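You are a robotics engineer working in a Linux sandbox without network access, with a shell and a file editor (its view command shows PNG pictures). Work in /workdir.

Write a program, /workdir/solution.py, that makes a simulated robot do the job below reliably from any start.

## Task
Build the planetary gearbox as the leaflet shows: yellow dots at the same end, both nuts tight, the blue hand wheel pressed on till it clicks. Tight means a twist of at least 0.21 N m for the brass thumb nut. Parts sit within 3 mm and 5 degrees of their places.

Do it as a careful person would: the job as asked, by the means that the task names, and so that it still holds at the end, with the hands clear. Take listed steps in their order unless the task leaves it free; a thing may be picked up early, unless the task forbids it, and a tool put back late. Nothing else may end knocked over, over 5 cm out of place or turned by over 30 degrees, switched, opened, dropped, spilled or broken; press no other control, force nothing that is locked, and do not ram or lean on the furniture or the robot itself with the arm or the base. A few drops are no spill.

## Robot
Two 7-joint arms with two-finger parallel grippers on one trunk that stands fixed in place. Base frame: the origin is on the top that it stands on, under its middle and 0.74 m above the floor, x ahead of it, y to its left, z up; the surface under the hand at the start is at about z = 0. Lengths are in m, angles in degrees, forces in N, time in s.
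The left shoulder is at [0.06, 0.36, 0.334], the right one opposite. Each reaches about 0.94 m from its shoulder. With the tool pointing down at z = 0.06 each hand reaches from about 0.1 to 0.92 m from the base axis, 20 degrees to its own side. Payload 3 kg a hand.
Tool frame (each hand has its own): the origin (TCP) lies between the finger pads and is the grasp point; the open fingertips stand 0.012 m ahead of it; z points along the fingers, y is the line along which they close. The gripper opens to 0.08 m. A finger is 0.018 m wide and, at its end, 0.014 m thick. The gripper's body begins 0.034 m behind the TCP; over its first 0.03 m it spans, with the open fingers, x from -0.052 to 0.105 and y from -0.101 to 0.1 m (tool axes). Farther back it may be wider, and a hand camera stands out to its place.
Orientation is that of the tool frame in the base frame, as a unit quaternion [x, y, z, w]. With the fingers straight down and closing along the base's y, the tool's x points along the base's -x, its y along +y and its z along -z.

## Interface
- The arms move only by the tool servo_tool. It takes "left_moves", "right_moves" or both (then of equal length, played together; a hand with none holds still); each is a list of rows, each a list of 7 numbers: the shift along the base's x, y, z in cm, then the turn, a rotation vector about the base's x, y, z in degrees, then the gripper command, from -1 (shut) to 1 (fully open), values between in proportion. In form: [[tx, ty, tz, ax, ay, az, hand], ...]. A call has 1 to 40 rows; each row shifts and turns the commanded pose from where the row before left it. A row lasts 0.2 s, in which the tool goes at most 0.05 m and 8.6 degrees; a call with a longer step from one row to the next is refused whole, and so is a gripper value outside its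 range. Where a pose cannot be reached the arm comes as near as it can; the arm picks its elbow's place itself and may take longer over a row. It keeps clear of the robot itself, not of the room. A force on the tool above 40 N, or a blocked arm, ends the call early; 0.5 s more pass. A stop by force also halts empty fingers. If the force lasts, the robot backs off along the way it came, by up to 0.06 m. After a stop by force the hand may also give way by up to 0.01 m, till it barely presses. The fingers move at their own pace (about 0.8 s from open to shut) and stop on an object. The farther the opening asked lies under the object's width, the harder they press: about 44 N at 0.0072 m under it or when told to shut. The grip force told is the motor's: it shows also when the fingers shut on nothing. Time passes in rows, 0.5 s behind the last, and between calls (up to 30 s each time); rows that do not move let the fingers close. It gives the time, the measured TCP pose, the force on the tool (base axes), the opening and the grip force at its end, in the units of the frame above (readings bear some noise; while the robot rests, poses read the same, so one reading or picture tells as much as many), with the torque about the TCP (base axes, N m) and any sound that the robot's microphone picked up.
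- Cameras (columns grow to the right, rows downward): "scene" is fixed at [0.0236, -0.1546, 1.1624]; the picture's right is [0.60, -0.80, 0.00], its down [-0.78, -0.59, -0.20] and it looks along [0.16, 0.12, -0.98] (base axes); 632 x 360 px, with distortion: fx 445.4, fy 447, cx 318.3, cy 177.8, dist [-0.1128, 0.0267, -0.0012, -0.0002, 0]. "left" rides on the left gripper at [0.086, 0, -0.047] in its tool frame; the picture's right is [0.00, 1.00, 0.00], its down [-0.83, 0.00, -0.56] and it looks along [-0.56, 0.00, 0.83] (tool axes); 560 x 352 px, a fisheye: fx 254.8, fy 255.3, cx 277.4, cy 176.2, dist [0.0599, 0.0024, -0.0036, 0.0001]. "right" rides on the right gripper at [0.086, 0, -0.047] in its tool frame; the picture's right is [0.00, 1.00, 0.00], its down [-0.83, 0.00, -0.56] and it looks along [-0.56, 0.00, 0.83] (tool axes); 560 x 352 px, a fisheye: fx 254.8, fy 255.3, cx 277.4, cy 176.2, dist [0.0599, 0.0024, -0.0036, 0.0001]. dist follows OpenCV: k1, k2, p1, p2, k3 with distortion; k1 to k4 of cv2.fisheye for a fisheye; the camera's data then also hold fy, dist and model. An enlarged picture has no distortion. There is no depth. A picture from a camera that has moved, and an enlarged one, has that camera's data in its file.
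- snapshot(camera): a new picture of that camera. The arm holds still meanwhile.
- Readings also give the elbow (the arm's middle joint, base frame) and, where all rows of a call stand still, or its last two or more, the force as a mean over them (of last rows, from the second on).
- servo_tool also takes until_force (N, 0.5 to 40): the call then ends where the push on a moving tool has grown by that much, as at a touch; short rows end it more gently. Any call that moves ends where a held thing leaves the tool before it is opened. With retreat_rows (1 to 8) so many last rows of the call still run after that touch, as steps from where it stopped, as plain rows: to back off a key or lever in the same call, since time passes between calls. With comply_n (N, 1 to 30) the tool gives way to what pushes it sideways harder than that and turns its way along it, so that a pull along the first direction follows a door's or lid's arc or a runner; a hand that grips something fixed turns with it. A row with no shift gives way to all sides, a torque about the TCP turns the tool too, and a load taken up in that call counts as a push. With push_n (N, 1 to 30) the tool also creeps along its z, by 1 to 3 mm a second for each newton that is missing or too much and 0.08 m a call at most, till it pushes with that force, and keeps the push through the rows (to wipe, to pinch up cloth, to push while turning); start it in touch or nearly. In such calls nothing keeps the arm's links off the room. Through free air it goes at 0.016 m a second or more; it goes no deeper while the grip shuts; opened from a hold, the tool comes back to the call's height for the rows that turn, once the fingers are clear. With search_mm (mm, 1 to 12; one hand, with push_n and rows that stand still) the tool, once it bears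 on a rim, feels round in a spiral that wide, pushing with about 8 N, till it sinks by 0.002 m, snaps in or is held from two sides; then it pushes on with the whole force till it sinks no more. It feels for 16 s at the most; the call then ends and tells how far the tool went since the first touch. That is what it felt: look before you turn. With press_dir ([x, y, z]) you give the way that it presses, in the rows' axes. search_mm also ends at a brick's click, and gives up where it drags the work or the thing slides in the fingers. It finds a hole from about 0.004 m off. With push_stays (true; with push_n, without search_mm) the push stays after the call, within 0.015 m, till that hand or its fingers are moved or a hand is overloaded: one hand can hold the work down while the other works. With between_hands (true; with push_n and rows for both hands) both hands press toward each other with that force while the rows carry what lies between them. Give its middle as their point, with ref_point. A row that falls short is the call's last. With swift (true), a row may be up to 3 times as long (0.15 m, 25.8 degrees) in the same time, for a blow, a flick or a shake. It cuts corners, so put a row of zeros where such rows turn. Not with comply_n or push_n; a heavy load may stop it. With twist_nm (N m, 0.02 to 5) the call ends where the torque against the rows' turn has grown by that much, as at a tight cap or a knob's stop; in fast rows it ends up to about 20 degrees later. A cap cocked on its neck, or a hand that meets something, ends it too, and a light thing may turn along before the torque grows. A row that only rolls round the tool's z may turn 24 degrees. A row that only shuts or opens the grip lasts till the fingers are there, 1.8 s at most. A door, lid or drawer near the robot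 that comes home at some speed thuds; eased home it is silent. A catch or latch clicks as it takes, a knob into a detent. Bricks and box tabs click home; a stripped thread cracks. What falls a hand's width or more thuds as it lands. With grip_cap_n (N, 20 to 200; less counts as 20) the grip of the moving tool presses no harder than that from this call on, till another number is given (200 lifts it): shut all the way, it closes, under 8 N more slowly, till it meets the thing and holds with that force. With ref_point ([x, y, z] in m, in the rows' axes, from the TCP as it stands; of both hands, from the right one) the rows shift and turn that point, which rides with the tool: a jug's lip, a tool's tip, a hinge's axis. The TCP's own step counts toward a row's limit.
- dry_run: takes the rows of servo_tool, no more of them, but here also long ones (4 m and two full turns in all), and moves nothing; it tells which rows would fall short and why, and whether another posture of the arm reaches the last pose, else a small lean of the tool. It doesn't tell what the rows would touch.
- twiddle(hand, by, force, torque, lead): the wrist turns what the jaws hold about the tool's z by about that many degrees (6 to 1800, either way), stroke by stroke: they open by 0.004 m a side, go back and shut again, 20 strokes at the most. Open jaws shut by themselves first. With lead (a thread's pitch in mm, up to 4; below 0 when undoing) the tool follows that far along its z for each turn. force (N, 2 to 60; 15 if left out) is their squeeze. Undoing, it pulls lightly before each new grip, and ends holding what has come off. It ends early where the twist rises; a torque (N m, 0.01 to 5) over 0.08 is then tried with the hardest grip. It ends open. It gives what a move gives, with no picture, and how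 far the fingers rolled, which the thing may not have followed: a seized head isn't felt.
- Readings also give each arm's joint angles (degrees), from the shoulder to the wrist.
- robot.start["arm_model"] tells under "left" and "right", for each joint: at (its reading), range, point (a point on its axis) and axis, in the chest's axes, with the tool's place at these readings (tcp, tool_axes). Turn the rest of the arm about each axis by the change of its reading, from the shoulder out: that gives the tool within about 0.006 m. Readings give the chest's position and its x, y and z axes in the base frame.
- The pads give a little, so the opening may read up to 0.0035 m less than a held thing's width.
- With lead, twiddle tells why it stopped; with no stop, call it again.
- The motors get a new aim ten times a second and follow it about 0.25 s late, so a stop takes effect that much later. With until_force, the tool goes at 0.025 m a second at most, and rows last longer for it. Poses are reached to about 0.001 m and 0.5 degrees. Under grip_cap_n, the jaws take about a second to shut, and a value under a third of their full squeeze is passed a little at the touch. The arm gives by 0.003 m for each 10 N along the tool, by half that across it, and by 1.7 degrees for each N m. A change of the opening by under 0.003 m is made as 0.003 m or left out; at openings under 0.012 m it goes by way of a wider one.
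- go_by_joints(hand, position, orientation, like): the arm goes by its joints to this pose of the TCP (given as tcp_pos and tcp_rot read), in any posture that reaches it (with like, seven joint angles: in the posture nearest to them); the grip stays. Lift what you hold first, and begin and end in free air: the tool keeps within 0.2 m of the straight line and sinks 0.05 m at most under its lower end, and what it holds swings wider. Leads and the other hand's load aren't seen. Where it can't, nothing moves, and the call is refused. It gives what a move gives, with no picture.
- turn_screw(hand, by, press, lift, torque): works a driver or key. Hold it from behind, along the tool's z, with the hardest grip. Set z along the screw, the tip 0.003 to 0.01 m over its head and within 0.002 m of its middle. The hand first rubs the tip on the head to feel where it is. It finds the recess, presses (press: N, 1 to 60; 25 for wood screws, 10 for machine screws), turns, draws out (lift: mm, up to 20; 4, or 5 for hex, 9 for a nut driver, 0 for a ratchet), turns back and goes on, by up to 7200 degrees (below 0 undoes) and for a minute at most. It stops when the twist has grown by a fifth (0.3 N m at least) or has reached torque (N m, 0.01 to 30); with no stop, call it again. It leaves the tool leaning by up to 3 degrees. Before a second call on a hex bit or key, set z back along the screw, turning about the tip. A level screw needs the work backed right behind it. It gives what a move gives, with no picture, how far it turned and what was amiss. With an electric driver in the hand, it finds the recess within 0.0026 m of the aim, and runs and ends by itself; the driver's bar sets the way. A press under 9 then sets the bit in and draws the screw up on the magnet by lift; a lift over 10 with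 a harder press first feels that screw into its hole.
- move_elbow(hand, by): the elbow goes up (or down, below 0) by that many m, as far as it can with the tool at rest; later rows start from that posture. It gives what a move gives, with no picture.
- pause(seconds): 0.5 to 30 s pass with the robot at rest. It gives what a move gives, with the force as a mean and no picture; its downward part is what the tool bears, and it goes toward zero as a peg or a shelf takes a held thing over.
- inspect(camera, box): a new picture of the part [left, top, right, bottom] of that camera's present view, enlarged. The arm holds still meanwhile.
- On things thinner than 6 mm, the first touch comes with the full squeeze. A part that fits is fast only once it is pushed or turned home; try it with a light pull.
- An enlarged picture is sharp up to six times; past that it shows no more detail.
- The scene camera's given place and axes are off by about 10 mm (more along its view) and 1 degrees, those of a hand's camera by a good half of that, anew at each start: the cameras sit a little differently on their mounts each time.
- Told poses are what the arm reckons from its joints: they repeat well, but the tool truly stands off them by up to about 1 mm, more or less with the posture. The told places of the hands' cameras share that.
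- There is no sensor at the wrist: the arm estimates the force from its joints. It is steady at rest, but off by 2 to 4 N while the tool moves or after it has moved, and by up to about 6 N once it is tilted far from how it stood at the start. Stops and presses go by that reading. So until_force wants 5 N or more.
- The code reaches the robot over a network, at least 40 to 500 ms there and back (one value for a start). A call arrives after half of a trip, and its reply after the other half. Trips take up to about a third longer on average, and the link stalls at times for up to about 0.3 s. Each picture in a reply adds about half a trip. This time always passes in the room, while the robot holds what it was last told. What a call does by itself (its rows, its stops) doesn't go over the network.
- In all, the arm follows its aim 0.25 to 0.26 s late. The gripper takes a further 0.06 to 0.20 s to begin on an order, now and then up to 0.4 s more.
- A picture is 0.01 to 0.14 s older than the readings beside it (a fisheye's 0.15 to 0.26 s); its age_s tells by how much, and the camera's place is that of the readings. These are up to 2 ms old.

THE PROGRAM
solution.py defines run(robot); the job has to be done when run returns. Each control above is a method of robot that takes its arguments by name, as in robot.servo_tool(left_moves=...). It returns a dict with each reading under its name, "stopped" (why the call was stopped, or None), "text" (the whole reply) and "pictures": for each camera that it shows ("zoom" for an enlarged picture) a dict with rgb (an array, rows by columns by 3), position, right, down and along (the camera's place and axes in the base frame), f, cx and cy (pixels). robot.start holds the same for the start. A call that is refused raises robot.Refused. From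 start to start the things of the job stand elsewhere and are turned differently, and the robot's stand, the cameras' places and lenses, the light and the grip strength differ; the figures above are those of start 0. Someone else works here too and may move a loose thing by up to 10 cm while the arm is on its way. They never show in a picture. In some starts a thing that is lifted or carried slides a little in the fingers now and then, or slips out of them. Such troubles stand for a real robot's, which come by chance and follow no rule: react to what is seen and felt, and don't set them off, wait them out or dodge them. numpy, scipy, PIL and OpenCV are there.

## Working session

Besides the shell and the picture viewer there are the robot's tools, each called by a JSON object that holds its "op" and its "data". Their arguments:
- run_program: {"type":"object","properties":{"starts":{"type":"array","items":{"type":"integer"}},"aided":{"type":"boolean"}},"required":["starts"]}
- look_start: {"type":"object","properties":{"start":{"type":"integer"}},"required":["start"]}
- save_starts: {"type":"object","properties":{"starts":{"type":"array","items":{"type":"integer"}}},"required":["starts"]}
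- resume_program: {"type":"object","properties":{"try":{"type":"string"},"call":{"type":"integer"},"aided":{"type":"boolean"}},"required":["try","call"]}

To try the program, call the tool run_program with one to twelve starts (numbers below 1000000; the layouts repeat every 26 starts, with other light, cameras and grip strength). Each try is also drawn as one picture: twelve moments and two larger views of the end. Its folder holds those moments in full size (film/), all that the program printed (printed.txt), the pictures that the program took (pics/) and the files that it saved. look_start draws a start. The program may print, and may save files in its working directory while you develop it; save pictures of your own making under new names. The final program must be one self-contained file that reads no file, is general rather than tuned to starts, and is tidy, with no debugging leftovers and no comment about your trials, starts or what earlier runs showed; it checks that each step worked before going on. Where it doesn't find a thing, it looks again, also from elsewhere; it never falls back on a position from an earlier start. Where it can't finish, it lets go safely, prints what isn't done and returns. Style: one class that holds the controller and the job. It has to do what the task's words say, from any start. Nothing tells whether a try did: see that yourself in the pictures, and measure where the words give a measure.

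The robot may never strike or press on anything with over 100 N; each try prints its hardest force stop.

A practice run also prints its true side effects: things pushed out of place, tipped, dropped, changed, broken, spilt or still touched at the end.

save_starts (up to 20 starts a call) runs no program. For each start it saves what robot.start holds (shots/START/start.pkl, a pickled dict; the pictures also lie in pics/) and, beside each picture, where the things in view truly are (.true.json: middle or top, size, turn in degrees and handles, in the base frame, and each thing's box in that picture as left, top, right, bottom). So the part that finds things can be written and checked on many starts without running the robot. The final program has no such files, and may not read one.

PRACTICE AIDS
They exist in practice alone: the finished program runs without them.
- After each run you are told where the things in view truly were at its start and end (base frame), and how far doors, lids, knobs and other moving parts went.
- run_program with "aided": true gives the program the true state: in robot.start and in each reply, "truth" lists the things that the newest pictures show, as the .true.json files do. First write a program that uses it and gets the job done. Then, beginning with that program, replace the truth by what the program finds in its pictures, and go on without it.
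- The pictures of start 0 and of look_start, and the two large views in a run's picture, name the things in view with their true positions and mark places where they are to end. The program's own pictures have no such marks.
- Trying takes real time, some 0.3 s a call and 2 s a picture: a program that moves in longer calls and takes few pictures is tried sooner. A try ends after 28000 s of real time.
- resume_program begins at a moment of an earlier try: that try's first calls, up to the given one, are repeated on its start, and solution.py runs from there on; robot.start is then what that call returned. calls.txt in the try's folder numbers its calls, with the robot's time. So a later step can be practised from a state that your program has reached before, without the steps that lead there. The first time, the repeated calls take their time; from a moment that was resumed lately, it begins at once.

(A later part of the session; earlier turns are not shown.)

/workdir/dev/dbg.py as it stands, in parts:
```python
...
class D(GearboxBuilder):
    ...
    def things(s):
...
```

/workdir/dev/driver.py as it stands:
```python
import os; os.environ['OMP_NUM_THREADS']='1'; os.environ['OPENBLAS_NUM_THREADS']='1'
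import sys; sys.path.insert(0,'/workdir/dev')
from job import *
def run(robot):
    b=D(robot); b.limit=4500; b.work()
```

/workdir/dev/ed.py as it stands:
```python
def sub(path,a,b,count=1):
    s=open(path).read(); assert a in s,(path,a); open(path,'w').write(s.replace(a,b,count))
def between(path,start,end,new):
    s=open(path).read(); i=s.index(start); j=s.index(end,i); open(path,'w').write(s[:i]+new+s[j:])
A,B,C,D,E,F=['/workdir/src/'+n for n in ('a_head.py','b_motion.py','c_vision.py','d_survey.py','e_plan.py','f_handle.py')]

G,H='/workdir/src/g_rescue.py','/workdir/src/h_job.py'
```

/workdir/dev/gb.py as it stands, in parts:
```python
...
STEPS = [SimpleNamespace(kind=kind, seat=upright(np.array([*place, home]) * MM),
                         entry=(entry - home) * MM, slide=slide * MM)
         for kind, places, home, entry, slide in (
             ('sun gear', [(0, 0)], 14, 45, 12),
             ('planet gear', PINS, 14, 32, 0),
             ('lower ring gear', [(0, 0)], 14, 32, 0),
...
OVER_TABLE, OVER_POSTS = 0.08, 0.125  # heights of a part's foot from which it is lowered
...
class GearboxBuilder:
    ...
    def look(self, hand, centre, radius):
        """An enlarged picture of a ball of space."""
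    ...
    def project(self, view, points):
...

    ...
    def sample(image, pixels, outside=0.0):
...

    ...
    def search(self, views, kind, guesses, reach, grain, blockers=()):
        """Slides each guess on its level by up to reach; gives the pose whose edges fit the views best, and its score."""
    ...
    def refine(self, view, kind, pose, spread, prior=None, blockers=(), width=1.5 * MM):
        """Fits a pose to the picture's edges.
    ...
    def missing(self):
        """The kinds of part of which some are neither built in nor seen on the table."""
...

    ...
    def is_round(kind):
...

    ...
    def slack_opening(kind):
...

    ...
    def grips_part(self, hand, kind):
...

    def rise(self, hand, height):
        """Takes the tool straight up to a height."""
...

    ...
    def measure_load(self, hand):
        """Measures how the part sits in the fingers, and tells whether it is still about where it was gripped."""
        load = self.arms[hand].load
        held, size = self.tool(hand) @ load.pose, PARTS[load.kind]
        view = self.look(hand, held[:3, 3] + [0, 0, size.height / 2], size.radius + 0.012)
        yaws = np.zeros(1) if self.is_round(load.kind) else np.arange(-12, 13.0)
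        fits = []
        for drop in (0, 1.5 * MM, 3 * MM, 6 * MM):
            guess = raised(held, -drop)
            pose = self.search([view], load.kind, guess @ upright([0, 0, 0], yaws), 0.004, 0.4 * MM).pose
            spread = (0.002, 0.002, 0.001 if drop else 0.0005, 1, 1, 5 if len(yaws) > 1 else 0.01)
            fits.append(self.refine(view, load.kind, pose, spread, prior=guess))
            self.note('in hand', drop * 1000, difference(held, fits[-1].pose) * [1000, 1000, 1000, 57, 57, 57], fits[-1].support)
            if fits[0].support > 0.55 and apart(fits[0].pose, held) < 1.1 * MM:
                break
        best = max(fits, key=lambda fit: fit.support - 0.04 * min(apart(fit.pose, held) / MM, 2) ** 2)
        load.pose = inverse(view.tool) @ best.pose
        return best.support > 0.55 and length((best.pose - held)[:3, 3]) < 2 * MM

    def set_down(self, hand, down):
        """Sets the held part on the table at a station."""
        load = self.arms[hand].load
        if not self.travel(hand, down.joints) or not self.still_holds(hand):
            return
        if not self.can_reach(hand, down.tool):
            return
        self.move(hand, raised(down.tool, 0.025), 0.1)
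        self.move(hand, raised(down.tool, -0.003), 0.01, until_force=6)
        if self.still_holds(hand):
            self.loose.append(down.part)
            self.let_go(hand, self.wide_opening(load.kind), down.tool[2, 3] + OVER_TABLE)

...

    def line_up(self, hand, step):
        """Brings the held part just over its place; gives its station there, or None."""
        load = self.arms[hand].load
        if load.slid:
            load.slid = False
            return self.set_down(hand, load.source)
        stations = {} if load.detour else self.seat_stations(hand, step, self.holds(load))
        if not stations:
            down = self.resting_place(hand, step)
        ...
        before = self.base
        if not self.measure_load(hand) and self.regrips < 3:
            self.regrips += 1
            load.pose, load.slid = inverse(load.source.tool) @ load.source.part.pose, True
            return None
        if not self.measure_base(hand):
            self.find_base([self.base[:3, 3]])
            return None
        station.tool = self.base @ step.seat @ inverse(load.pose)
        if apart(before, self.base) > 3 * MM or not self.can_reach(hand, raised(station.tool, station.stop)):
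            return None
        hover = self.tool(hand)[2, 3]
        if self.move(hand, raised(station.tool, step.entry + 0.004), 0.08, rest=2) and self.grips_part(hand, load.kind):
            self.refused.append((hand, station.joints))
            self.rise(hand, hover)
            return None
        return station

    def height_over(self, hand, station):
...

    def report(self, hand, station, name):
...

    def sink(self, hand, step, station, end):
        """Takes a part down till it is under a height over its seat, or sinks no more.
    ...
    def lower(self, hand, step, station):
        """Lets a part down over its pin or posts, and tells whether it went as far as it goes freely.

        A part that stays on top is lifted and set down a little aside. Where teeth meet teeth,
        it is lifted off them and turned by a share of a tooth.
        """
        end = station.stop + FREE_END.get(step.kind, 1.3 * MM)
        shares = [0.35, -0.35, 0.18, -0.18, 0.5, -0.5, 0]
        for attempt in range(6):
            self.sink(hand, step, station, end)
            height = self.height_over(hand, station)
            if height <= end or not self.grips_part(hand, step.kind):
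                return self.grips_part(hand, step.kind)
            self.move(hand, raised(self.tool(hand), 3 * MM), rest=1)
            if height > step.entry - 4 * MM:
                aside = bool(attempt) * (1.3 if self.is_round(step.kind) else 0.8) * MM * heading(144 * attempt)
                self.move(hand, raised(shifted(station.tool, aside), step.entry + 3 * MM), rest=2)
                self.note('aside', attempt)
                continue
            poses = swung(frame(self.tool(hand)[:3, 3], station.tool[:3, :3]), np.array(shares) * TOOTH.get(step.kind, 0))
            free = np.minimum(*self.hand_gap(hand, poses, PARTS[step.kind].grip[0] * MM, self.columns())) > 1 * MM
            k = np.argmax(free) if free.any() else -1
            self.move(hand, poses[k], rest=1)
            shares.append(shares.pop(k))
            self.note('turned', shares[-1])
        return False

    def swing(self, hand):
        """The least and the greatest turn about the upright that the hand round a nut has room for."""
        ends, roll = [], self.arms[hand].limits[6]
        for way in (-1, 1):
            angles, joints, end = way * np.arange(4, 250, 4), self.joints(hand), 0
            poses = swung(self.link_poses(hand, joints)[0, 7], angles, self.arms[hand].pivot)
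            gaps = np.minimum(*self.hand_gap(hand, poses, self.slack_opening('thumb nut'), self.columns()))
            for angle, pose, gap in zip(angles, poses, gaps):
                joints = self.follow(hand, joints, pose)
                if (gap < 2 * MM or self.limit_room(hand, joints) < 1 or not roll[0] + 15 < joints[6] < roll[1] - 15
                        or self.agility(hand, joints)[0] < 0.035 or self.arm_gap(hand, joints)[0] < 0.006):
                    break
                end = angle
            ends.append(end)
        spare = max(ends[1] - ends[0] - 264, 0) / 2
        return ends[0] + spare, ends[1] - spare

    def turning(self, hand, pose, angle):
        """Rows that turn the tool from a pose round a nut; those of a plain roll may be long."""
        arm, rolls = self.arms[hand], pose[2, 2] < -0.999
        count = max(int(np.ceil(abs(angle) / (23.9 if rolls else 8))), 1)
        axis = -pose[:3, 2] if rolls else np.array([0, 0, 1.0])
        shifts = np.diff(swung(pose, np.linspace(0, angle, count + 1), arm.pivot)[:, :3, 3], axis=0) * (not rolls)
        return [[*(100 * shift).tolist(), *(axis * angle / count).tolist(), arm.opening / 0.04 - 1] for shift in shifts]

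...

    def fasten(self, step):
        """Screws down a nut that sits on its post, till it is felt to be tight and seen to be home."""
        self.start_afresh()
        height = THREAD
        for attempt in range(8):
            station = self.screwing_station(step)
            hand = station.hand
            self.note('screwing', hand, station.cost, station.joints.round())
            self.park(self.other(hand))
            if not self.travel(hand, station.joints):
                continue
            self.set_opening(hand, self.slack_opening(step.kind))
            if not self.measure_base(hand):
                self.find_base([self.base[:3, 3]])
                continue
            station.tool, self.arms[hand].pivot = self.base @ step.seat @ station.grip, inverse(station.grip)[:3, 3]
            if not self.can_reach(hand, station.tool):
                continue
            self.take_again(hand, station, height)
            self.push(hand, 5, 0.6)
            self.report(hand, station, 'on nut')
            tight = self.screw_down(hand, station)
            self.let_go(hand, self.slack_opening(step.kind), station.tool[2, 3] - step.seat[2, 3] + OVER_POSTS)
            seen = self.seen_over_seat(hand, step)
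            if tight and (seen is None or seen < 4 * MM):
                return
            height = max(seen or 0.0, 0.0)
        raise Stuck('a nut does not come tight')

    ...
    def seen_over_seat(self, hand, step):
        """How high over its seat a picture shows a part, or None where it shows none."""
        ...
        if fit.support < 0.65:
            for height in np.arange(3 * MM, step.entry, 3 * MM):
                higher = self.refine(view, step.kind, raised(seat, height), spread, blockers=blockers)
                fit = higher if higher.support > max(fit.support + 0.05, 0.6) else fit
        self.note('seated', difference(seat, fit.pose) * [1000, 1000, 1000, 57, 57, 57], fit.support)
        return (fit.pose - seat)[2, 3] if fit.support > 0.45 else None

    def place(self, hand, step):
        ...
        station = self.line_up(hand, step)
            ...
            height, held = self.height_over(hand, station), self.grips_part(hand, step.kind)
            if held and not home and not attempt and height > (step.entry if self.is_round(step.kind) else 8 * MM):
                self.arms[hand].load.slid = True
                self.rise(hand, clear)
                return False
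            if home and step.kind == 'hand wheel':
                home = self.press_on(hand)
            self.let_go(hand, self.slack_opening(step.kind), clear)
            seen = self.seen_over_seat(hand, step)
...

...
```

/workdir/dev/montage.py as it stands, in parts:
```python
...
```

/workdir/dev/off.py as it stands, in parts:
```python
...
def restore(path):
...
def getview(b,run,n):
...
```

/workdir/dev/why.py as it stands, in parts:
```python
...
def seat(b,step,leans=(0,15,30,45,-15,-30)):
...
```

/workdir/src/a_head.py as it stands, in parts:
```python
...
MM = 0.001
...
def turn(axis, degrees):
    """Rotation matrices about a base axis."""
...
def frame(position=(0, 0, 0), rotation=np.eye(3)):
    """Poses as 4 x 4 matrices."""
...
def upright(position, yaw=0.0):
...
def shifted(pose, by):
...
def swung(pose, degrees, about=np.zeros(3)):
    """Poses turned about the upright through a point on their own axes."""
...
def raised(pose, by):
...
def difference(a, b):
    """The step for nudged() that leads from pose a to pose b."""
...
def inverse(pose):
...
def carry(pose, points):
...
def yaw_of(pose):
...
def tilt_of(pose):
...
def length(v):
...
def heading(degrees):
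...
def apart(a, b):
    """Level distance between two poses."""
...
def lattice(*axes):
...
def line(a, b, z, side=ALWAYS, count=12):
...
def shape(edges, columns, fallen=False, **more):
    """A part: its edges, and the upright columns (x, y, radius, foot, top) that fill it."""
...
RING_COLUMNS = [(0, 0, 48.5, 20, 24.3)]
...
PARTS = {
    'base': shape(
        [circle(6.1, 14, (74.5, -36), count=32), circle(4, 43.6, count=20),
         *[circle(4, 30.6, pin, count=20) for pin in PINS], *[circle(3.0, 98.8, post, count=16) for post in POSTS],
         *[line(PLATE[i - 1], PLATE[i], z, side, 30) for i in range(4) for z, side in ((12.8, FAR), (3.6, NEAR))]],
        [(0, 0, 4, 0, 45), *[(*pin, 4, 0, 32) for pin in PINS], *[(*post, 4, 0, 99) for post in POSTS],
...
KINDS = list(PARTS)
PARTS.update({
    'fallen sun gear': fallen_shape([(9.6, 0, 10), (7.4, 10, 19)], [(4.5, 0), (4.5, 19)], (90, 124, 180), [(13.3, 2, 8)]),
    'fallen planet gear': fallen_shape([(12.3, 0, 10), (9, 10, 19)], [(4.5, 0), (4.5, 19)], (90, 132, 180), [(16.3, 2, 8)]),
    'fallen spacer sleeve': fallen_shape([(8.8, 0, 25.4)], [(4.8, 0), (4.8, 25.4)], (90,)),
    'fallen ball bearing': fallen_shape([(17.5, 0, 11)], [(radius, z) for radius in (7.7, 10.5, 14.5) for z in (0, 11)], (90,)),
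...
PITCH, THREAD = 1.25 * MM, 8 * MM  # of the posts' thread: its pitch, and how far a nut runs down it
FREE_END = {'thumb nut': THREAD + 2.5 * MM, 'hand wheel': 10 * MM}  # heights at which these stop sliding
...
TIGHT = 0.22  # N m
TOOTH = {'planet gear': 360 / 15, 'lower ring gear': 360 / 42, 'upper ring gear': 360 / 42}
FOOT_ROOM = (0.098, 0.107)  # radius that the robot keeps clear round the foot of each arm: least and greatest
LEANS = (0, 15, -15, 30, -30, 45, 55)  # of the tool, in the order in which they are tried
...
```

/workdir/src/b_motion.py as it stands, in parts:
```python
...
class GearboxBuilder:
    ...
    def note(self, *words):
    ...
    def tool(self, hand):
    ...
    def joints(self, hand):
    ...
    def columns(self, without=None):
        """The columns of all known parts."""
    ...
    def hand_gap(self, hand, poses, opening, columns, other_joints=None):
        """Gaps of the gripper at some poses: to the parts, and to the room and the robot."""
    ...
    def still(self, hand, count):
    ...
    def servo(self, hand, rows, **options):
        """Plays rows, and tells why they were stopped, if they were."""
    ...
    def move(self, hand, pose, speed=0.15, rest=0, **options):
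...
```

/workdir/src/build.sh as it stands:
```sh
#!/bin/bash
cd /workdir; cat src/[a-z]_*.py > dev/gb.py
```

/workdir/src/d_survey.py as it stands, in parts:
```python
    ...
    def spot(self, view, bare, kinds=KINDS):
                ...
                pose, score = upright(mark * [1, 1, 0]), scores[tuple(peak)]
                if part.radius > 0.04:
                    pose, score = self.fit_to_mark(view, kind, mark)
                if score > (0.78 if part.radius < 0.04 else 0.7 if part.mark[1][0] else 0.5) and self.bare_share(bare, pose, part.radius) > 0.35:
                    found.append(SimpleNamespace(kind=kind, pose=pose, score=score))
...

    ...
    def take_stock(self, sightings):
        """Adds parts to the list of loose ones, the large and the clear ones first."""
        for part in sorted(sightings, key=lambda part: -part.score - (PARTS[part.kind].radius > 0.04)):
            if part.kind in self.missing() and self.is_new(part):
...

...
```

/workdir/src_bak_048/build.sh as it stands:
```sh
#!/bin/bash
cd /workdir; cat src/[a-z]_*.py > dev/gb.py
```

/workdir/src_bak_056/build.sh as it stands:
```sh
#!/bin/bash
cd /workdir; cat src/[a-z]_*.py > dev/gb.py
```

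```bash
cd /workdir; python3 - <<'E'
import sys; sys.path.insert(0,'dev')
from ed import *
# shapes
sub(A,"""PARTS.update({
    'fallen sun gear'""","""PARTS.update({
    'spokes': shape([line((turn('z', a) @ [15, y, 0])[:2], (turn('z', a) @ [47, y, 0])[:2], 23.8)
                     for a in (0, 120, 240) for y in (-5.8, 5.8)], [*RING_COLUMNS, (0, 0, 13.5, 24, 41)], count=0),
    'fallen sun gear'""")
sub(A,"""TOOTH = {'planet gear': 360 / 15, 'lower ring gear': 360 / 42, 'upper ring gear': 360 / 42}
""","""PLANET_TEETH, RING_TEETH = 15, 42
LARGE = 0.04  # radius over which a part is a ring gear, a bridge or the base
""")
s=open(D).read(); print(s.count('0.04'))
sub(D,"if part.radius > 0.04:","if part.radius > LARGE:"); sub(D,"part.radius < 0.04","part.radius < LARGE"); sub(D,"PARTS[part.kind].radius > 0.04","PARTS[part.kind].radius > LARGE")
between(F,"        yaws = np.zeros(1) if self.is_round(load.kind) else np.arange(-12, 13.0)","    def set_down(",'''        yaws = np.zeros(1) if self.is_round(load.kind) else np.arange(-12, 13.0)
        guesses, pads, fits = [raised(held, -drop * MM) for drop in (0, 1.5, 3, 6)], frame([0, 0, 6 * MM]), []
        if size.radius > LARGE:
            guesses += list(self.tool(hand) @ pads @ frame(rotation=turn('y', [-8, -4, 4, 8])) @ inverse(pads) @ load.pose)
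        for guess in guesses:
            pose = self.search([view], load.kind, guess @ upright([0, 0, 0], yaws), 0.004, 0.4 * MM).pose
            spread = (0.002, 0.002, 0.001 if fits else 0.0005, 1, 1, 5 if len(yaws) > 1 else 0.01)
            fits.append(self.refine(view, load.kind, pose, spread, prior=guess))
            self.note('in hand', len(fits) - 1, difference(held, fits[-1].pose) * [1000, 1000, 1000, 57, 57, 57], fits[-1].support)
            if size.radius < LARGE and fits[0].support > 0.55 and apart(fits[0].pose, held) < 1.1 * MM:
                break
        best = max(fits, key=lambda fit: fit.support + 0.04 * ((fit is fits[0]) - min(apart(fit.pose, held) / MM, 2) ** 2))
        load.pose = inverse(view.tool) @ best.pose
        return best.support > 0.55 and length((best.pose - held)[:3, 3]) < 2 * MM and tilt_of(inverse(held) @ best.pose) < 2.5

''')
sub(F,"    def line_up(self, hand, step):",'''    def meshing_turn(self, hand):
        """The least turn on the base that brings the gaps of the held ring gear over the teeth of its planets."""
        load, angles = self.arms[hand].load, np.arange(0, 360, 2.0)
        view = self.look(hand, carry(self.tool(hand) @ load.pose, np.array([[0, 0, 0.024]]))[0], 0.06)
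        ring = view.tool @ load.pose
        spokes = self.search([view], 'spokes', ring @ upright([0, 0, 0], np.arange(0, 120, 0.5)), 0, 0.4 * MM).pose
        teeth = carry(self.base @ [seat for _, seat in self.fitted[-3:]], (14.6 * heading(angles) + [0, 0, 5]) * MM)
        view = self.look(hand, teeth.mean((0, 1)), 0.06)
        red, green, blue = cv2.split(self.sample(view.rgb, self.project(view, teeth)))
        orange = np.maximum(red - green, 0) / (red + green + blue + 40)
        phase = np.angle((orange * np.exp(1j * PLANET_TEETH * np.radians(angles))).sum(), deg=True)
        self.note('mesh', phase, yaw_of(inverse(ring) @ spokes), np.angle((orange * np.exp(1j * PLANET_TEETH * np.radians(angles))).sum(1), deg=True))
        return ((phase - RING_TEETH * yaw_of(inverse(ring) @ spokes) + 180) % 360 - 180) / RING_TEETH

    def first_free(self, hand, poses, kind):
        """The number of the first pose at which a hand that holds a part has room, or else of the last."""
        free = np.minimum(*self.hand_gap(hand, poses, self.slack_opening(kind), self.columns())) > 1 * MM
        return np.argmax(free) if free.any() else len(poses) - 1

    def line_up(self, hand, step):''')
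sub(F,"""        station.tool = self.base @ step.seat @ inverse(load.pose)
        if apart""","""        turns = np.zeros(1)
        if 'ring gear' in step.kind:
            least = self.meshing_turn(hand)
            turns = np.array([least, least - np.sign(least) * 360 / RING_TEETH, least / 2, 0])
        tools = self.base @ step.seat @ upright([0, 0, 0], turns) @ inverse(load.pose)
        station.tool = tools[self.first_free(hand, tools, step.kind)]
        self.note('turns', turns, self.first_free(hand, tools, step.kind))
        if apart""")
between(F,"        A part that stays on top is lifted","    def swing(",'''        A part that stays on top is lifted and set down a little aside. Where a planet meets the
        teeth of its sun, it is lifted off them and turned by a share of a tooth.
        """
        end = station.stop + FREE_END.get(step.kind, 1.3 * MM)
        shares = [0.35, -0.35, 0.18, -0.18, 0.5, -0.5, 0] if step.kind == 'planet gear' else [0]
        for attempt in range(6):
            self.sink(hand, step, station, end)
            height = self.height_over(hand, station)
            if height <= end or not self.grips_part(hand, step.kind):
                return self.grips_part(hand, step.kind)
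            on_top = height > step.entry - 4 * MM
            if PARTS[step.kind].radius > LARGE and not on_top and (attempt > 2 or self.is_round(step.kind)):
                break
            self.move(hand, raised(self.tool(hand), 3 * MM), rest=1)
            if on_top:
                aside = bool(attempt) * (1.3 if self.is_round(step.kind) else 0.8) * MM * heading(144 * attempt)
                self.move(hand, raised(shifted(station.tool, aside), step.entry + 3 * MM), rest=2)
                self.note('aside', attempt)
                continue
            poses = swung(frame(self.tool(hand)[:3, 3], station.tool[:3, :3]), np.array(shares) * 360 / PLANET_TEETH)
            k = self.first_free(hand, poses, step.kind)
            self.move(hand, poses[k], rest=1)
            shares.append(shares.pop(k))
            self.note('turned', shares[-1])
        return False

''')
between(F,"    def turning(","    def fasten(",'''    def turning(self, hand, pose, angle, pace=23.9):
        """Rows that turn the tool from a pose round a nut; those of a plain roll may be long."""
        arm, rolls = self.arms[hand], pose[2, 2] < -0.999
        count = max(int(np.ceil(abs(angle) / (pace if rolls else min(pace, 8)))), 1)
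        axis = -pose[:3, 2] if rolls else np.array([0, 0, 1.0])
        shifts = np.diff(swung(pose, np.linspace(0, angle, count + 1), arm.pivot)[:, :3, 3], axis=0) * (not rolls)
        return [[*(100 * shift).tolist(), *(axis * angle / count).tolist(), arm.opening / 0.04 - 1] for shift in shifts]

    def tighten(self, hand, room):
        """Turns the gripped nut on slowly, lets it go, and gives the twist that it took.

        The wrist's reading drifts, so the twist is measured as what goes when the fingers open.
        """
        arm = self.arms[hand]
        self.servo(hand, self.turning(hand, arm.aim, -min(room, 48), 4) + self.still(hand, 2))
        gripped, holds = self.now[hand + '_wrist_torque'][2], self.grips_part(hand, 'thumb nut')
        arm.opening = self.slack_opening('thumb nut')
        self.servo(hand, self.still(hand, 3))
        self.note('  twist', gripped, gripped - self.now[hand + '_wrist_torque'][2])
        return holds * (gripped - self.now[hand + '_wrist_torque'][2])

    def screw_down(self, hand, station):
        """Runs a nut down its thread stroke by stroke, and tells whether it took the twist twice running."""
        arm, (low, high) = self.arms[hand], self.swing(hand)
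        start, turned, resists, twists = frame(self.tool(hand)[:3, 3], station.tool[:3, :3]), 0.0, False, [0.0]
        needed = 360 * np.clip(self.height_over(hand, station), 0, THREAD) / PITCH
        self.note('swing', low, high, needed)

        def angle():
            return (yaw_of(self.tool(hand)) - yaw_of(start) - (low + high) / 2 + 180) % 360 - 180 + (low + high) / 2

        while turned < needed + 900 and high - low > 10 and self.grips_part(hand, 'thumb nut'):
            before = angle()
            if resists or turned > needed:
                twists.append(self.tighten(hand, before - low))
                resists = twists[-1] > TIGHT / 2
            else:
                resists = self.servo(hand, self.turning(hand, arm.aim, low - before), twist_nm=0.25)
            turned += max(before - angle(), 5.0)
            if resists or turned < 300: self.report(hand, station, f'stroke {turned:.0f} {self.joints(hand).round()}')
            if min(twists[-2:]) > TIGHT:
                print(f'The nut took twists of {twists[-2]:.2f} and {twists[-1]:.2f} N m.')
                return True
            lower = raised(swung(start, angle(), arm.pivot), -min(turned / 360 * PITCH, start[2, 3] - station.tool[2, 3]))
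            arm.opening = self.slack_opening('thumb nut')
            rows = self.still(hand, 1) + self.rows(hand, lower) + self.turning(hand, lower, high - angle()) + self.still(hand, 1)
            arm.opening = 0.0
            self.servo(hand, rows + self.still(hand, 1))
        return False

''')
sub(F,"if fit.support > 0.45 else None","if fit.support > 0.55 else None")
sub(F,"height > (step.entry if self.is_round(step.kind) else 8 * MM):","height > (step.entry if PARTS[step.kind].radius < LARGE else 6 * MM):")
E
grep -n "0\.04" src/d_survey.py; grep -n "TOOTH" src/*.py; bash src/build.sh; grep -nE "saved s(4|14|16|17) " runs/056_start{99,96,86,95,81}/log.txt | cut -c1-80
```

```text
5
211:        inside = (MAP_Y > self.wall_y + 0.03) & (MAP_Y < 0.5) & (MAP_X > 0.04) & (MAP_X < self.wall_x - 0.04)
runs/056_start99/log.txt:68:[148 259s 281r] saved s4 281
runs/056_start96/log.txt:72:[176 251s 293r] saved s4 293
runs/056_start86/log.txt:75:[162 260s 286r] saved s4 286
runs/056_start86/log.txt:214:[375 612s 793r] saved s14 793
runs/056_start95/log.txt:63:[142 270s 279r] saved s4 279
runs/056_start95/log.txt:217:[382 696s 843r] saved s14 843
runs/056_start95/log.txt:252:[455 822s 1026r] saved s16 1026
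runs/056_start95/log.txt:275:[522 963s 1451r] saved s17 1451
runs/056_start81/log.txt:76:[166 266s 309r] saved s4 309
runs/056_start81/log.txt:250:[464 748s 972r] saved s14 972
runs/056_start81/log.txt:277:[510 810s 1088r] saved s16 1088
```

```bash
cd /workdir; python3 - <<'E'
import sys; sys.path.insert(0,'dev')
from ed import *
sub(F,"""            for height in np.arange(3 * MM, step.entry, 3 * MM):
                higher = self.refine(view, step.kind, raised(seat, height), spread, blockers=blockers)
""","""            tilts = [0] if self.is_round(step.kind) else [0, -4, 4, -8, 8]
            for height, tilt in lattice(np.arange(3 * MM, step.entry, 3 * MM), tilts):
                higher = self.refine(view, step.kind, seat @ frame([0, 0, height], turn('y', tilt)), spread, blockers=blockers)
""")
sub(F,"""                self.arms[hand].load.slid = True
                self.rise(hand, clear)
                return False
""","""                self.rise(hand, clear)
                held = self.arms[hand].load.slid = self.grips_part(hand, step.kind)
                if held:
                    return False
""")
s=open('dev/dbg.py').read()
s+='''    def tighten(s,hand,room):
        def nut():
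            return [(t.get('yaw'),round(t['centre'][2]*1000,1)) for t in s.things() if 'nut' in t['name'] and 'centre' in t and length(np.array(t['centre'])-s.tool(hand)[:3,3])<.03]
        a=nut(); r=super().tighten(hand,room); s.note('  true nut',a,nut(),'room',room); return r
'''
open('dev/dbg.py','w').write(s)
sub('dev/driver.py','4500','7000')
E
bash src/build.sh; cp dev/driver.py solution.py; cat dev/job.py | head; python3 -c "
import sys; sys.path.insert(0,'dev')
from off import *
b=restore('runs/056_start99/s4.pkl'); print((b.base @ [seat for _, seat in b.fitted[-3:]]).shape, b.missing())"
```

```text
import sys; sys.path.insert(0,'/workdir/dev')
from dbg import *
def survey(b):
    b.park('right'); b.park('left')
    b.find_base()
    for hand in ('right','left'):
        b.calibrate(hand); b.note('base',b.base[:3,3]*1000,yaw_of(b.base))
    b.find_parts(); b.note(b.missing(),b.wall_y)
    b.save('s0')
def steps(b,last=19):
(3, 4, 4) []
```

```bash
cd /workdir; cat > /tmp/t1.py <<'E'
import sys; sys.path.insert(0,'/workdir/dev')
from off import *
run='056_start99'; b=restore(f'/workdir/runs/{run}/s4.pkl'); b.note=lambda *a:print(*a)
vh,vb=getview(b,run,159),getview(b,run,160); hand=vh.hand
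b.tool=lambda h:vh.tool
held=b.base@STEPS[4].seat; held[2,3]=OVER_POSTS
b.arms[hand].load=SimpleNamespace(kind='lower ring gear',pose=inverse(vh.tool)@held)
V=[vh,vh,vb]; b.look=lambda *a:V.pop(0)
t=time.time(); print(b.measure_load(hand)); print(b.meshing_turn(hand),time.time()-t)
tools=b.base@STEPS[4].seat@upright([0,0,0],np.array([1,2.,3]))@inverse(b.arms[hand].load.pose); print(b.first_free(hand,tools,'lower ring gear'))
run='056_start86'; b=restore(f'/workdir/runs/{run}/s14.pkl'); b.note=lambda *a:print(*a)
vh=getview(b,run,389); hand=vh.hand; b.tool=lambda h:vh.tool; b.look=lambda *a:vh
held=b.base@STEPS[14].seat; held[2,3]=OVER_POSTS
b.arms[hand].load=SimpleNamespace(kind='bearing bridge',pose=inverse(vh.tool)@held); print(b.measure_load(hand))
t=time.time(); print(b.seen_over_seat(hand,STEPS[14]),time.time()-t)
E
OMP_NUM_THREADS=1 python3 /tmp/t1.py
```

```text
in hand 0 [ 0.04 -0.79  0.55 -0.06  0.49  0.  ] 0.8923138
in hand 1 [ 0.06 -0.8   0.61 -0.1   0.49  0.  ] 0.88530135
in hand 2 [ 0.63 -3.1  -2.79 -1.24 -0.73  0.  ] 0.7296521
in hand 3 [-3.36 -2.38 -4.93  0.02  0.07 -0.  ] 0.56074566
in hand 4 [-0.31 -5.05 -0.25 -7.15  4.37  0.02] 0.45642027
in hand 5 [-0.33 -1.6  -0.27 -1.99  1.33  0.02] 0.65854967
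in hand 6 [ 0.62  0.21  0.28  3.46 -1.33 -0.01] 0.60801435
in hand 7 [ 0.76  2.74  0.52  7.07 -3.52 -0.03] 0.45713776
True
mesh -137.76790777130327 105.5 [170.15 -91.49 -56.12]
2.648383148302292 0.42990732192993164
0
in hand 0 [-0.28 -0.05 -0.3  -0.43 -0.2   2.44] 0.58883923
in hand 1 [-0.99 -0.51 -1.6  -0.21  0.23  2.3 ] 0.5844822
in hand 2 [-1.18 -0.69 -2.17 -0.22  0.82  2.15] 0.5944782
in hand 3 [-1.54 -1.75 -6.24 -0.08  0.77  1.73] 0.40778467
in hand 4 [-1.12 -0.61 -1.36 -4.65  6.64  0.36] 0.94258374
in hand 5 [-0.63 -0.37 -0.73 -2.55  3.8   0.85] 0.7176638
in hand 6 [ 0.04  0.21 -0.1   1.83 -2.96  3.51] 0.5017777
in hand 7 [-0.34 -0.33  0.05  4.02 -6.16  3.31] 0.40108675
False
seated [-0.01  0.01 -0.92 -0.   -0.06 -0.1 ] 0.23778498
None 1.6798663139343262
```

{"op": "run_program", "data": {"starts": [99,96,86,95,81,97], "aided": true}}

```text
start 99: the program ran to its end; ended at 1204 s after 611 calls; force stops 0; side effects: none; picture: runs/057_start99/film.png
truly, at the start (base frame, m): gearbox base middle [0.245, -0.136, 0.049], turned 90.0 degrees; sun gear middle [0.304, 0.124, 0.01], turned 90.0 degrees; planet gear middle [0.11, 0.027, 0.01], turned -99.0 degrees; planet gear middle [0.135, 0.135, 0.01], turned -21.0 degrees; planet gear middle [0.128, 0.229, 0.01], turned 78.0 degrees; planet gear middle [0.226, 0.12, 0.01], turned 165.0 degrees; planet gear middle [0.311, 0.198, 0.01], turned -126.0 degrees; planet gear middle [0.22, 0.261, 0.01], turned -139.0 degrees; lower ring gear middle [0.451, 0.205, 0.032], turned -55.0 degrees; upper ring gear middle [0.46, -0.475, 0.027], turned 99.0 degrees; pin bridge middle [0.411, 0.02, 0.013], turned -87.0 degrees; bearing bridge middle [0.411, -0.236, 0.004], turned -89.0 degrees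; spacer sleeve middle [0.361, -0.14, 0.013], turned 10.0 degrees; spacer sleeve middle [0.067, -0.046, 0.013], turned -62.0 degrees; spacer sleeve middle [0.245, -0.378, 0.013], turned -115.0 degrees; spacer sleeve middle [0.277, -0.328, 0.013], turned -4.0 degrees
truly, at the end (base frame, m): gearbox base middle [0.243, -0.136, 0.049], turned 89.0 degrees; sun gear middle [0.244, -0.136, 0.024], turned 121.0 degrees; planet gear middle [0.266, -0.15, 0.056], turned -113.0 degrees; planet gear middle [0.22, -0.15, 0.024], turned -6.0 degrees; planet gear middle [0.22, -0.15, 0.056], turned 176.0 degrees; planet gear middle [0.244, -0.109, 0.024], turned 138.0 degrees; planet gear middle [0.267, -0.15, 0.024], turned -102.0 degrees; planet gear middle [0.244, -0.11, 0.056], turned -66.0 degrees; lower ring gear middle [0.244, -0.137, 0.046], turned -107.0 degrees; upper ring gear middle [0.243, -0.136, 0.073], turned 145.0 degrees; pin bridge middle [0.243, -0.132, 0.052], turned 89.0 degrees; bearing bridge middle [0.243, -0.132, 0.076], turned 89.0 degrees; spacer sleeve middle [0.244, -0.066, 0.026], turned 0.0 degrees; spacer sleeve middle [0.242, -0.198, 0.059], turned -111.0 degrees; spacer sleeve middle [0.242, -0.198, 0.026], turned 16.0 degrees; ball bearing middle [0.244, -0.136, 0.08], turned -11.0 degrees
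The nut took twists of 0.31 and 0.30 N m.
The nut took twists of 0.51 and 0.35 N m.
The gearbox is built: both nuts are tight and the hand wheel has clicked.

start 96: the program ran to its end; ended at 1760 s after 857 calls; force stops 0; side effects: none; picture: runs/057_start96/film.png
truly, at the start (base frame, m): gearbox base middle [0.244, -0.345, 0.049], turned 80.0 degrees; sun gear middle [0.1, -0.222, 0.01], turned -97.0 degrees; planet gear middle [0.227, -0.182, 0.01], turned -171.0 degrees; planet gear middle [0.175, -0.094, 0.01], turned -131.0 degrees; planet gear middle [0.177, 0.043, 0.01], turned -65.0 degrees; planet gear middle [0.317, -0.067, 0.01], turned -180.0 degrees; planet gear middle [0.234, -0.031, 0.01], turned -112.0 degrees; planet gear middle [0.253, 0.129, 0.01], turned -119.0 degrees; lower ring gear middle [0.422, -0.002, 0.032], turned 123.0 degrees; upper ring gear middle [0.478, -0.709, 0.027], turned -56.0 degrees; pin bridge middle [0.42, -0.24, 0.013], turned -7.0 degrees; bearing bridge middle [0.438, -0.381, 0.004], turned -76.0 degrees; spacer sleeve middle [0.293, -0.132, 0.013], turned -163.0 degrees; spacer sleeve middle [0.402, -0.596, 0.013], turned -120.0 degrees; spacer sleeve middle [0.352, -0.405, 0.013], turned -170.0 degrees; spacer sleeve middle [0.446, -0.535, 0.013], turned -55.0 degrees
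truly, at the end (base frame, m): gearbox base middle [0.242, -0.343, 0.049], turned 79.0 degrees; planet gear middle [0.248, -0.317, 0.024], turned 123.0 degrees; planet gear middle [0.248, -0.318, 0.056], turned -27.0 degrees; planet gear middle [0.217, -0.352, 0.024], turned 172.0 degrees; planet gear middle [0.262, -0.361, 0.024], turned -94.0 degrees; planet gear middle [0.263, -0.361, 0.056], turned -74.0 degrees; lower ring gear middle [0.243, -0.344, 0.046], turned 0.0 degrees; upper ring gear middle [0.243, -0.344, 0.073], turned -79.0 degrees; pin bridge middle [0.243, -0.34, 0.052], turned 79.0 degrees; bearing bridge middle [0.243, -0.339, 0.076], turned 79.0 degrees; spacer sleeve middle [0.23, -0.404, 0.059], turned -161.0 degrees; spacer sleeve middle [0.23, -0.405, 0.026], turned 107.0 degrees; spacer sleeve middle [0.256, -0.274, 0.059], turned 34.0 degrees; ball bearing middle [0.242, -0.344, 0.08], turned 91.0 degrees; brass thumb nut middle [0.256, -0.275, 0.087], turned -6.0 degrees; brass thumb nut middle [0.231, -0.404, 0.087], turned -8.0 degrees
The sun gear slipped out of the fingers.
The planet gear slipped out of the fingers.
The nut took twists of 0.32 and 0.34 N m.
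The nut took twists of 0.33 and 0.37 N m.
The gearbox is built: both nuts are tight and the hand wheel has clicked.

start 86: the program ran to its end; ended at 2621 s after 1115 calls; force stops 0; side effects: none; picture: runs/057_start86/film.png
truly, at the start (base frame, m): gearbox base middle [0.317, -0.301, 0.049], turned -86.0 degrees; sun gear middle [0.163, -0.177, 0.01], turned 70.0 degrees; planet gear middle [0.102, -0.172, 0.01], turned 120.0 degrees; planet gear middle [0.069, -0.115, 0.01], turned 169.0 degrees; planet gear middle [0.183, -0.04, 0.01], turned -20.0 degrees; planet gear middle [0.331, -0.066, 0.01], turned -94.0 degrees; planet gear middle [0.315, 0.012, 0.01], turned -1.0 degrees; planet gear middle [0.196, 0.098, 0.01], turned -28.0 degrees; lower ring gear middle [0.42, 0.011, 0.032], turned -5.0 degrees; upper ring gear middle [0.441, -0.582, 0.027], turned 112.0 degrees; pin bridge middle [0.443, -0.222, 0.013], turned -88.0 degrees; bearing bridge middle [0.44, -0.415, 0.004], turned -78.0 degrees; spacer sleeve middle [0.282, -0.135, 0.013], turned 9.0 degrees; spacer sleeve middle [0.178, -0.328, 0.013], turned -95.0 degrees; spacer sleeve middle [0.259, -0.584, 0.013], turned 136.0 degrees; ball bearing middle [0.634, -0.488, 0.006], turned -104.0 degrees
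truly, at the end (base frame, m): gearbox base middle [0.317, -0.301, 0.049], turned -86.0 degrees; sun gear middle [0.317, -0.302, 0.024], turned 84.0 degrees; planet gear middle [0.339, -0.286, 0.056], turned 135.0 degrees; planet gear middle [0.32, -0.329, 0.056], turned -57.0 degrees; planet gear middle [0.339, -0.286, 0.024], turned 93.0 degrees; planet gear middle [0.319, -0.328, 0.024], turned -172.0 degrees; planet gear middle [0.293, -0.29, 0.024], turned -5.0 degrees; planet gear middle [0.294, -0.29, 0.056], turned -11.0 degrees; lower ring gear middle [0.318, -0.301, 0.046], turned -31.0 degrees; upper ring gear middle [0.317, -0.301, 0.073], turned 147.0 degrees; pin bridge middle [0.318, -0.306, 0.052], turned -86.0 degrees; bearing bridge middle [0.317, -0.305, 0.076], turned -86.0 degrees; spacer sleeve middle [0.322, -0.371, 0.026], turned 13.0 degrees; spacer sleeve middle [0.313, -0.24, 0.026], turned -70.0 degrees; spacer sleeve middle [0.312, -0.24, 0.059], turned 114.0 degrees; spacer sleeve middle [0.322, -0.371, 0.059], turned 110.0 degrees
The ball bearing slipped out of the fingers.
Stopped, because a ball bearing was not found. Not done: ball bearing, thumb nut, thumb nut, hand wheel.

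start 95: the program ran to its end; ended at 1964 s after 885 calls; force stops 0; side effects: none; picture: runs/057_start95/film.png
truly, at the start (base frame, m): gearbox base middle [0.274, -0.099, 0.049], turned -97.0 degrees; sun gear middle [0.241, 0.11, 0.01], turned -51.0 degrees; planet gear middle [0.094, -0.005, 0.01], turned 42.0 degrees; planet gear middle [0.114, 0.196, 0.01], turned -77.0 degrees; planet gear middle [0.194, 0.22, 0.01], turned -92.0 degrees; planet gear middle [0.303, 0.122, 0.01], turned 102.0 degrees; planet gear middle [0.289, 0.193, 0.01], turned -131.0 degrees; planet gear middle [0.256, 0.316, 0.01], turned 80.0 degrees; lower ring gear middle [0.431, 0.245, 0.032], turned 149.0 degrees; upper ring gear middle [0.542, -0.43, 0.027], turned -99.0 degrees; pin bridge middle [0.423, 0.031, 0.013], turned -96.0 degrees; bearing bridge middle [0.418, -0.173, 0.004], turned 81.0 degrees; spacer sleeve middle [0.151, -0.037, 0.013], turned 82.0 degrees; spacer sleeve middle [0.255, -0.426, 0.013], turned -31.0 degrees; spacer sleeve middle [0.209, -0.275, 0.013], turned -99.0 degrees; spacer sleeve middle [0.358, -0.314, 0.013], turned 43.0 degrees
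truly, at the end (base frame, m): gearbox base middle [0.271, -0.098, 0.049], turned -99.0 degrees; planet gear middle [0.251, -0.08, 0.056], turned 75.0 degrees; planet gear middle [0.297, -0.088, 0.056], turned -21.0 degrees; planet gear middle [0.267, -0.124, 0.056], turned -21.0 degrees; planet gear middle [0.267, -0.124, 0.024], turned 29.0 degrees; planet gear middle [0.296, -0.088, 0.024], turned -92.0 degrees; planet gear middle [0.25, -0.081, 0.024], turned 53.0 degrees; lower ring gear middle [0.271, -0.098, 0.046], turned 102.0 degrees; upper ring gear middle [0.272, -0.098, 0.073], turned -20.0 degrees; pin bridge middle [0.27, -0.101, 0.052], turned -99.0 degrees; bearing bridge middle [0.271, -0.102, 0.076], turned -100.0 degrees; spacer sleeve middle [0.261, -0.167, 0.059], turned 128.0 degrees; spacer sleeve middle [0.281, -0.037, 0.059], turned -102.0 degrees; spacer sleeve middle [0.281, -0.036, 0.026], turned -58.0 degrees; spacer sleeve middle [0.26, -0.167, 0.026], turned 45.0 degrees; ball bearing middle [0.272, -0.098, 0.08], turned 123.0 degrees
The pin bridge slipped out of the fingers.
The planet gear slipped out of the fingers.
The spacer sleeve slipped out of the fingers.
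The nut took twists of 0.28 and 0.28 N m.
The nut took twists of 0.23 and 0.23 N m.
The gearbox is built: both nuts are tight and the hand wheel has clicked.

start 81: the program ran to its end; ended at 2047 s after 1026 calls; force stops 0; side effects: none; picture: runs/057_start81/film.png
truly, at the start (base frame, m): gearbox base middle [0.114, -0.16, 0.049], turned -100.0 degrees; sun gear middle [0.178, 0.084, 0.01], turned -27.0 degrees; planet gear middle [0.282, 0.182, 0.01], turned 104.0 degrees; planet gear middle [0.08, 0.108, 0.01], turned 31.0 degrees; planet gear middle [0.348, 0.356, 0.01], turned -1.0 degrees; planet gear middle [0.341, 0.06, 0.01], turned 40.0 degrees; planet gear middle [0.251, 0.126, 0.01], turned -163.0 degrees; planet gear middle [0.198, 0.285, 0.01], turned 178.0 degrees; lower ring gear middle [0.444, 0.215, 0.032], turned -179.0 degrees; upper ring gear middle [0.552, -0.392, 0.027], turned -139.0 degrees; pin bridge middle [0.441, -0.07, 0.013], turned -101.0 degrees; bearing bridge middle [0.318, -0.087, 0.004], turned 89.0 degrees; spacer sleeve middle [0.251, -0.204, 0.013], turned 11.0 degrees; spacer sleeve middle [0.193, -0.354, 0.013], turned -81.0 degrees; spacer sleeve middle [0.233, -0.032, 0.013], turned 76.0 degrees; spacer sleeve middle [0.349, -0.332, 0.013], turned -151.0 degrees
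truly, at the end (base frame, m): gearbox base middle [0.114, -0.163, 0.049], turned -101.0 degrees; planet gear middle [0.139, -0.154, 0.056], turned 130.0 degrees; planet gear middle [0.109, -0.19, 0.056], turned -14.0 degrees; planet gear middle [0.139, -0.154, 0.024], turned -80.0 degrees; planet gear middle [0.094, -0.146, 0.056], turned -158.0 degrees; lower ring gear middle [0.114, -0.163, 0.046], turned 121.0 degrees; upper ring gear middle [0.115, -0.163, 0.073], turned -18.0 degrees; pin bridge middle [0.113, -0.167, 0.052], turned -101.0 degrees; bearing bridge middle [0.113, -0.167, 0.076], turned -101.0 degrees; spacer sleeve middle [0.101, -0.231, 0.026], turned -1.0 degrees; spacer sleeve middle [0.101, -0.231, 0.059], turned 146.0 degrees; ball bearing middle [0.114, -0.163, 0.08], turned 20.0 degrees; brass thumb nut middle [0.101, -0.232, 0.087], turned -177.0 degrees; brass thumb nut middle [0.126, -0.102, 0.087], turned 118.0 degrees; hand wheel middle [0.114, -0.163, 0.097], turned -92.0 degrees
The bearing bridge slipped out of the fingers.
The nut took twists of 0.23 and 0.26 N m.
The nut took twists of 0.24 and 0.31 N m.
The hand wheel slipped out of the fingers.
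The gearbox is built: both nuts are tight and the hand wheel has clicked.

start 97: the program ran to its end; ended at 1368 s after 620 calls; force stops 0; side effects: none; picture: runs/057_start97/film.png
truly, at the start (base frame, m): gearbox base middle [0.273, -0.202, 0.049], turned -94.0 degrees; sun gear middle [0.207, -0.048, 0.01], turned 79.0 degrees; planet gear middle [0.259, 0.014, 0.01], turned 120.0 degrees; planet gear middle [0.149, 0.062, 0.01], turned 148.0 degrees; planet gear middle [0.101, 0.191, 0.01], turned -115.0 degrees; planet gear middle [0.434, 0.051, 0.01], turned -19.0 degrees; planet gear middle [0.336, 0.029, 0.01], turned 79.0 degrees; planet gear middle [0.234, 0.106, 0.01], turned -162.0 degrees; lower ring gear middle [0.545, 0.14, 0.032], turned -60.0 degrees; upper ring gear middle [0.567, -0.487, 0.027], turned -4.0 degrees; pin bridge middle [0.435, -0.104, 0.013], turned -87.0 degrees; bearing bridge middle [0.42, -0.311, 0.004], turned 112.0 degrees; spacer sleeve middle [0.204, -0.576, 0.013], turned 163.0 degrees; spacer sleeve middle [0.301, -0.528, 0.013], turned 33.0 degrees; spacer sleeve middle [0.16, -0.26, 0.013], turned -77.0 degrees; spacer sleeve middle [0.194, -0.394, 0.013], turned 168.0 degrees
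truly, at the end (base frame, m): gearbox base middle [0.273, -0.201, 0.049], turned -95.0 degrees; sun gear middle [0.273, -0.201, 0.024], turned 76.0 degrees; planet gear middle [0.297, -0.189, 0.024], turned 178.0 degrees; planet gear middle [0.271, -0.228, 0.056], turned 100.0 degrees; planet gear middle [0.251, -0.186, 0.056], turned -66.0 degrees; planet gear middle [0.251, -0.186, 0.024], turned -37.0 degrees; planet gear middle [0.271, -0.228, 0.024], turned -13.0 degrees; planet gear middle [0.297, -0.19, 0.056], turned -90.0 degrees; lower ring gear middle [0.273, -0.201, 0.046], turned -99.0 degrees; upper ring gear middle [0.272, -0.201, 0.073], turned 87.0 degrees; pin bridge middle [0.273, -0.205, 0.052], turned -95.0 degrees; bearing bridge middle [0.273, -0.205, 0.076], turned -95.0 degrees; spacer sleeve middle [0.267, -0.271, 0.059], turned -139.0 degrees; spacer sleeve middle [0.278, -0.14, 0.026], turned 108.0 degrees; spacer sleeve middle [0.266, -0.271, 0.026], turned -180.0 degrees; spacer sleeve middle [0.278, -0.14, 0.059], turned 94.0 degrees
The nut took twists of 0.29 and 0.28 N m.
The nut took twists of 0.23 and 0.30 N m.
The gearbox is built: both nuts are tight and the hand wheel has clicked.
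```

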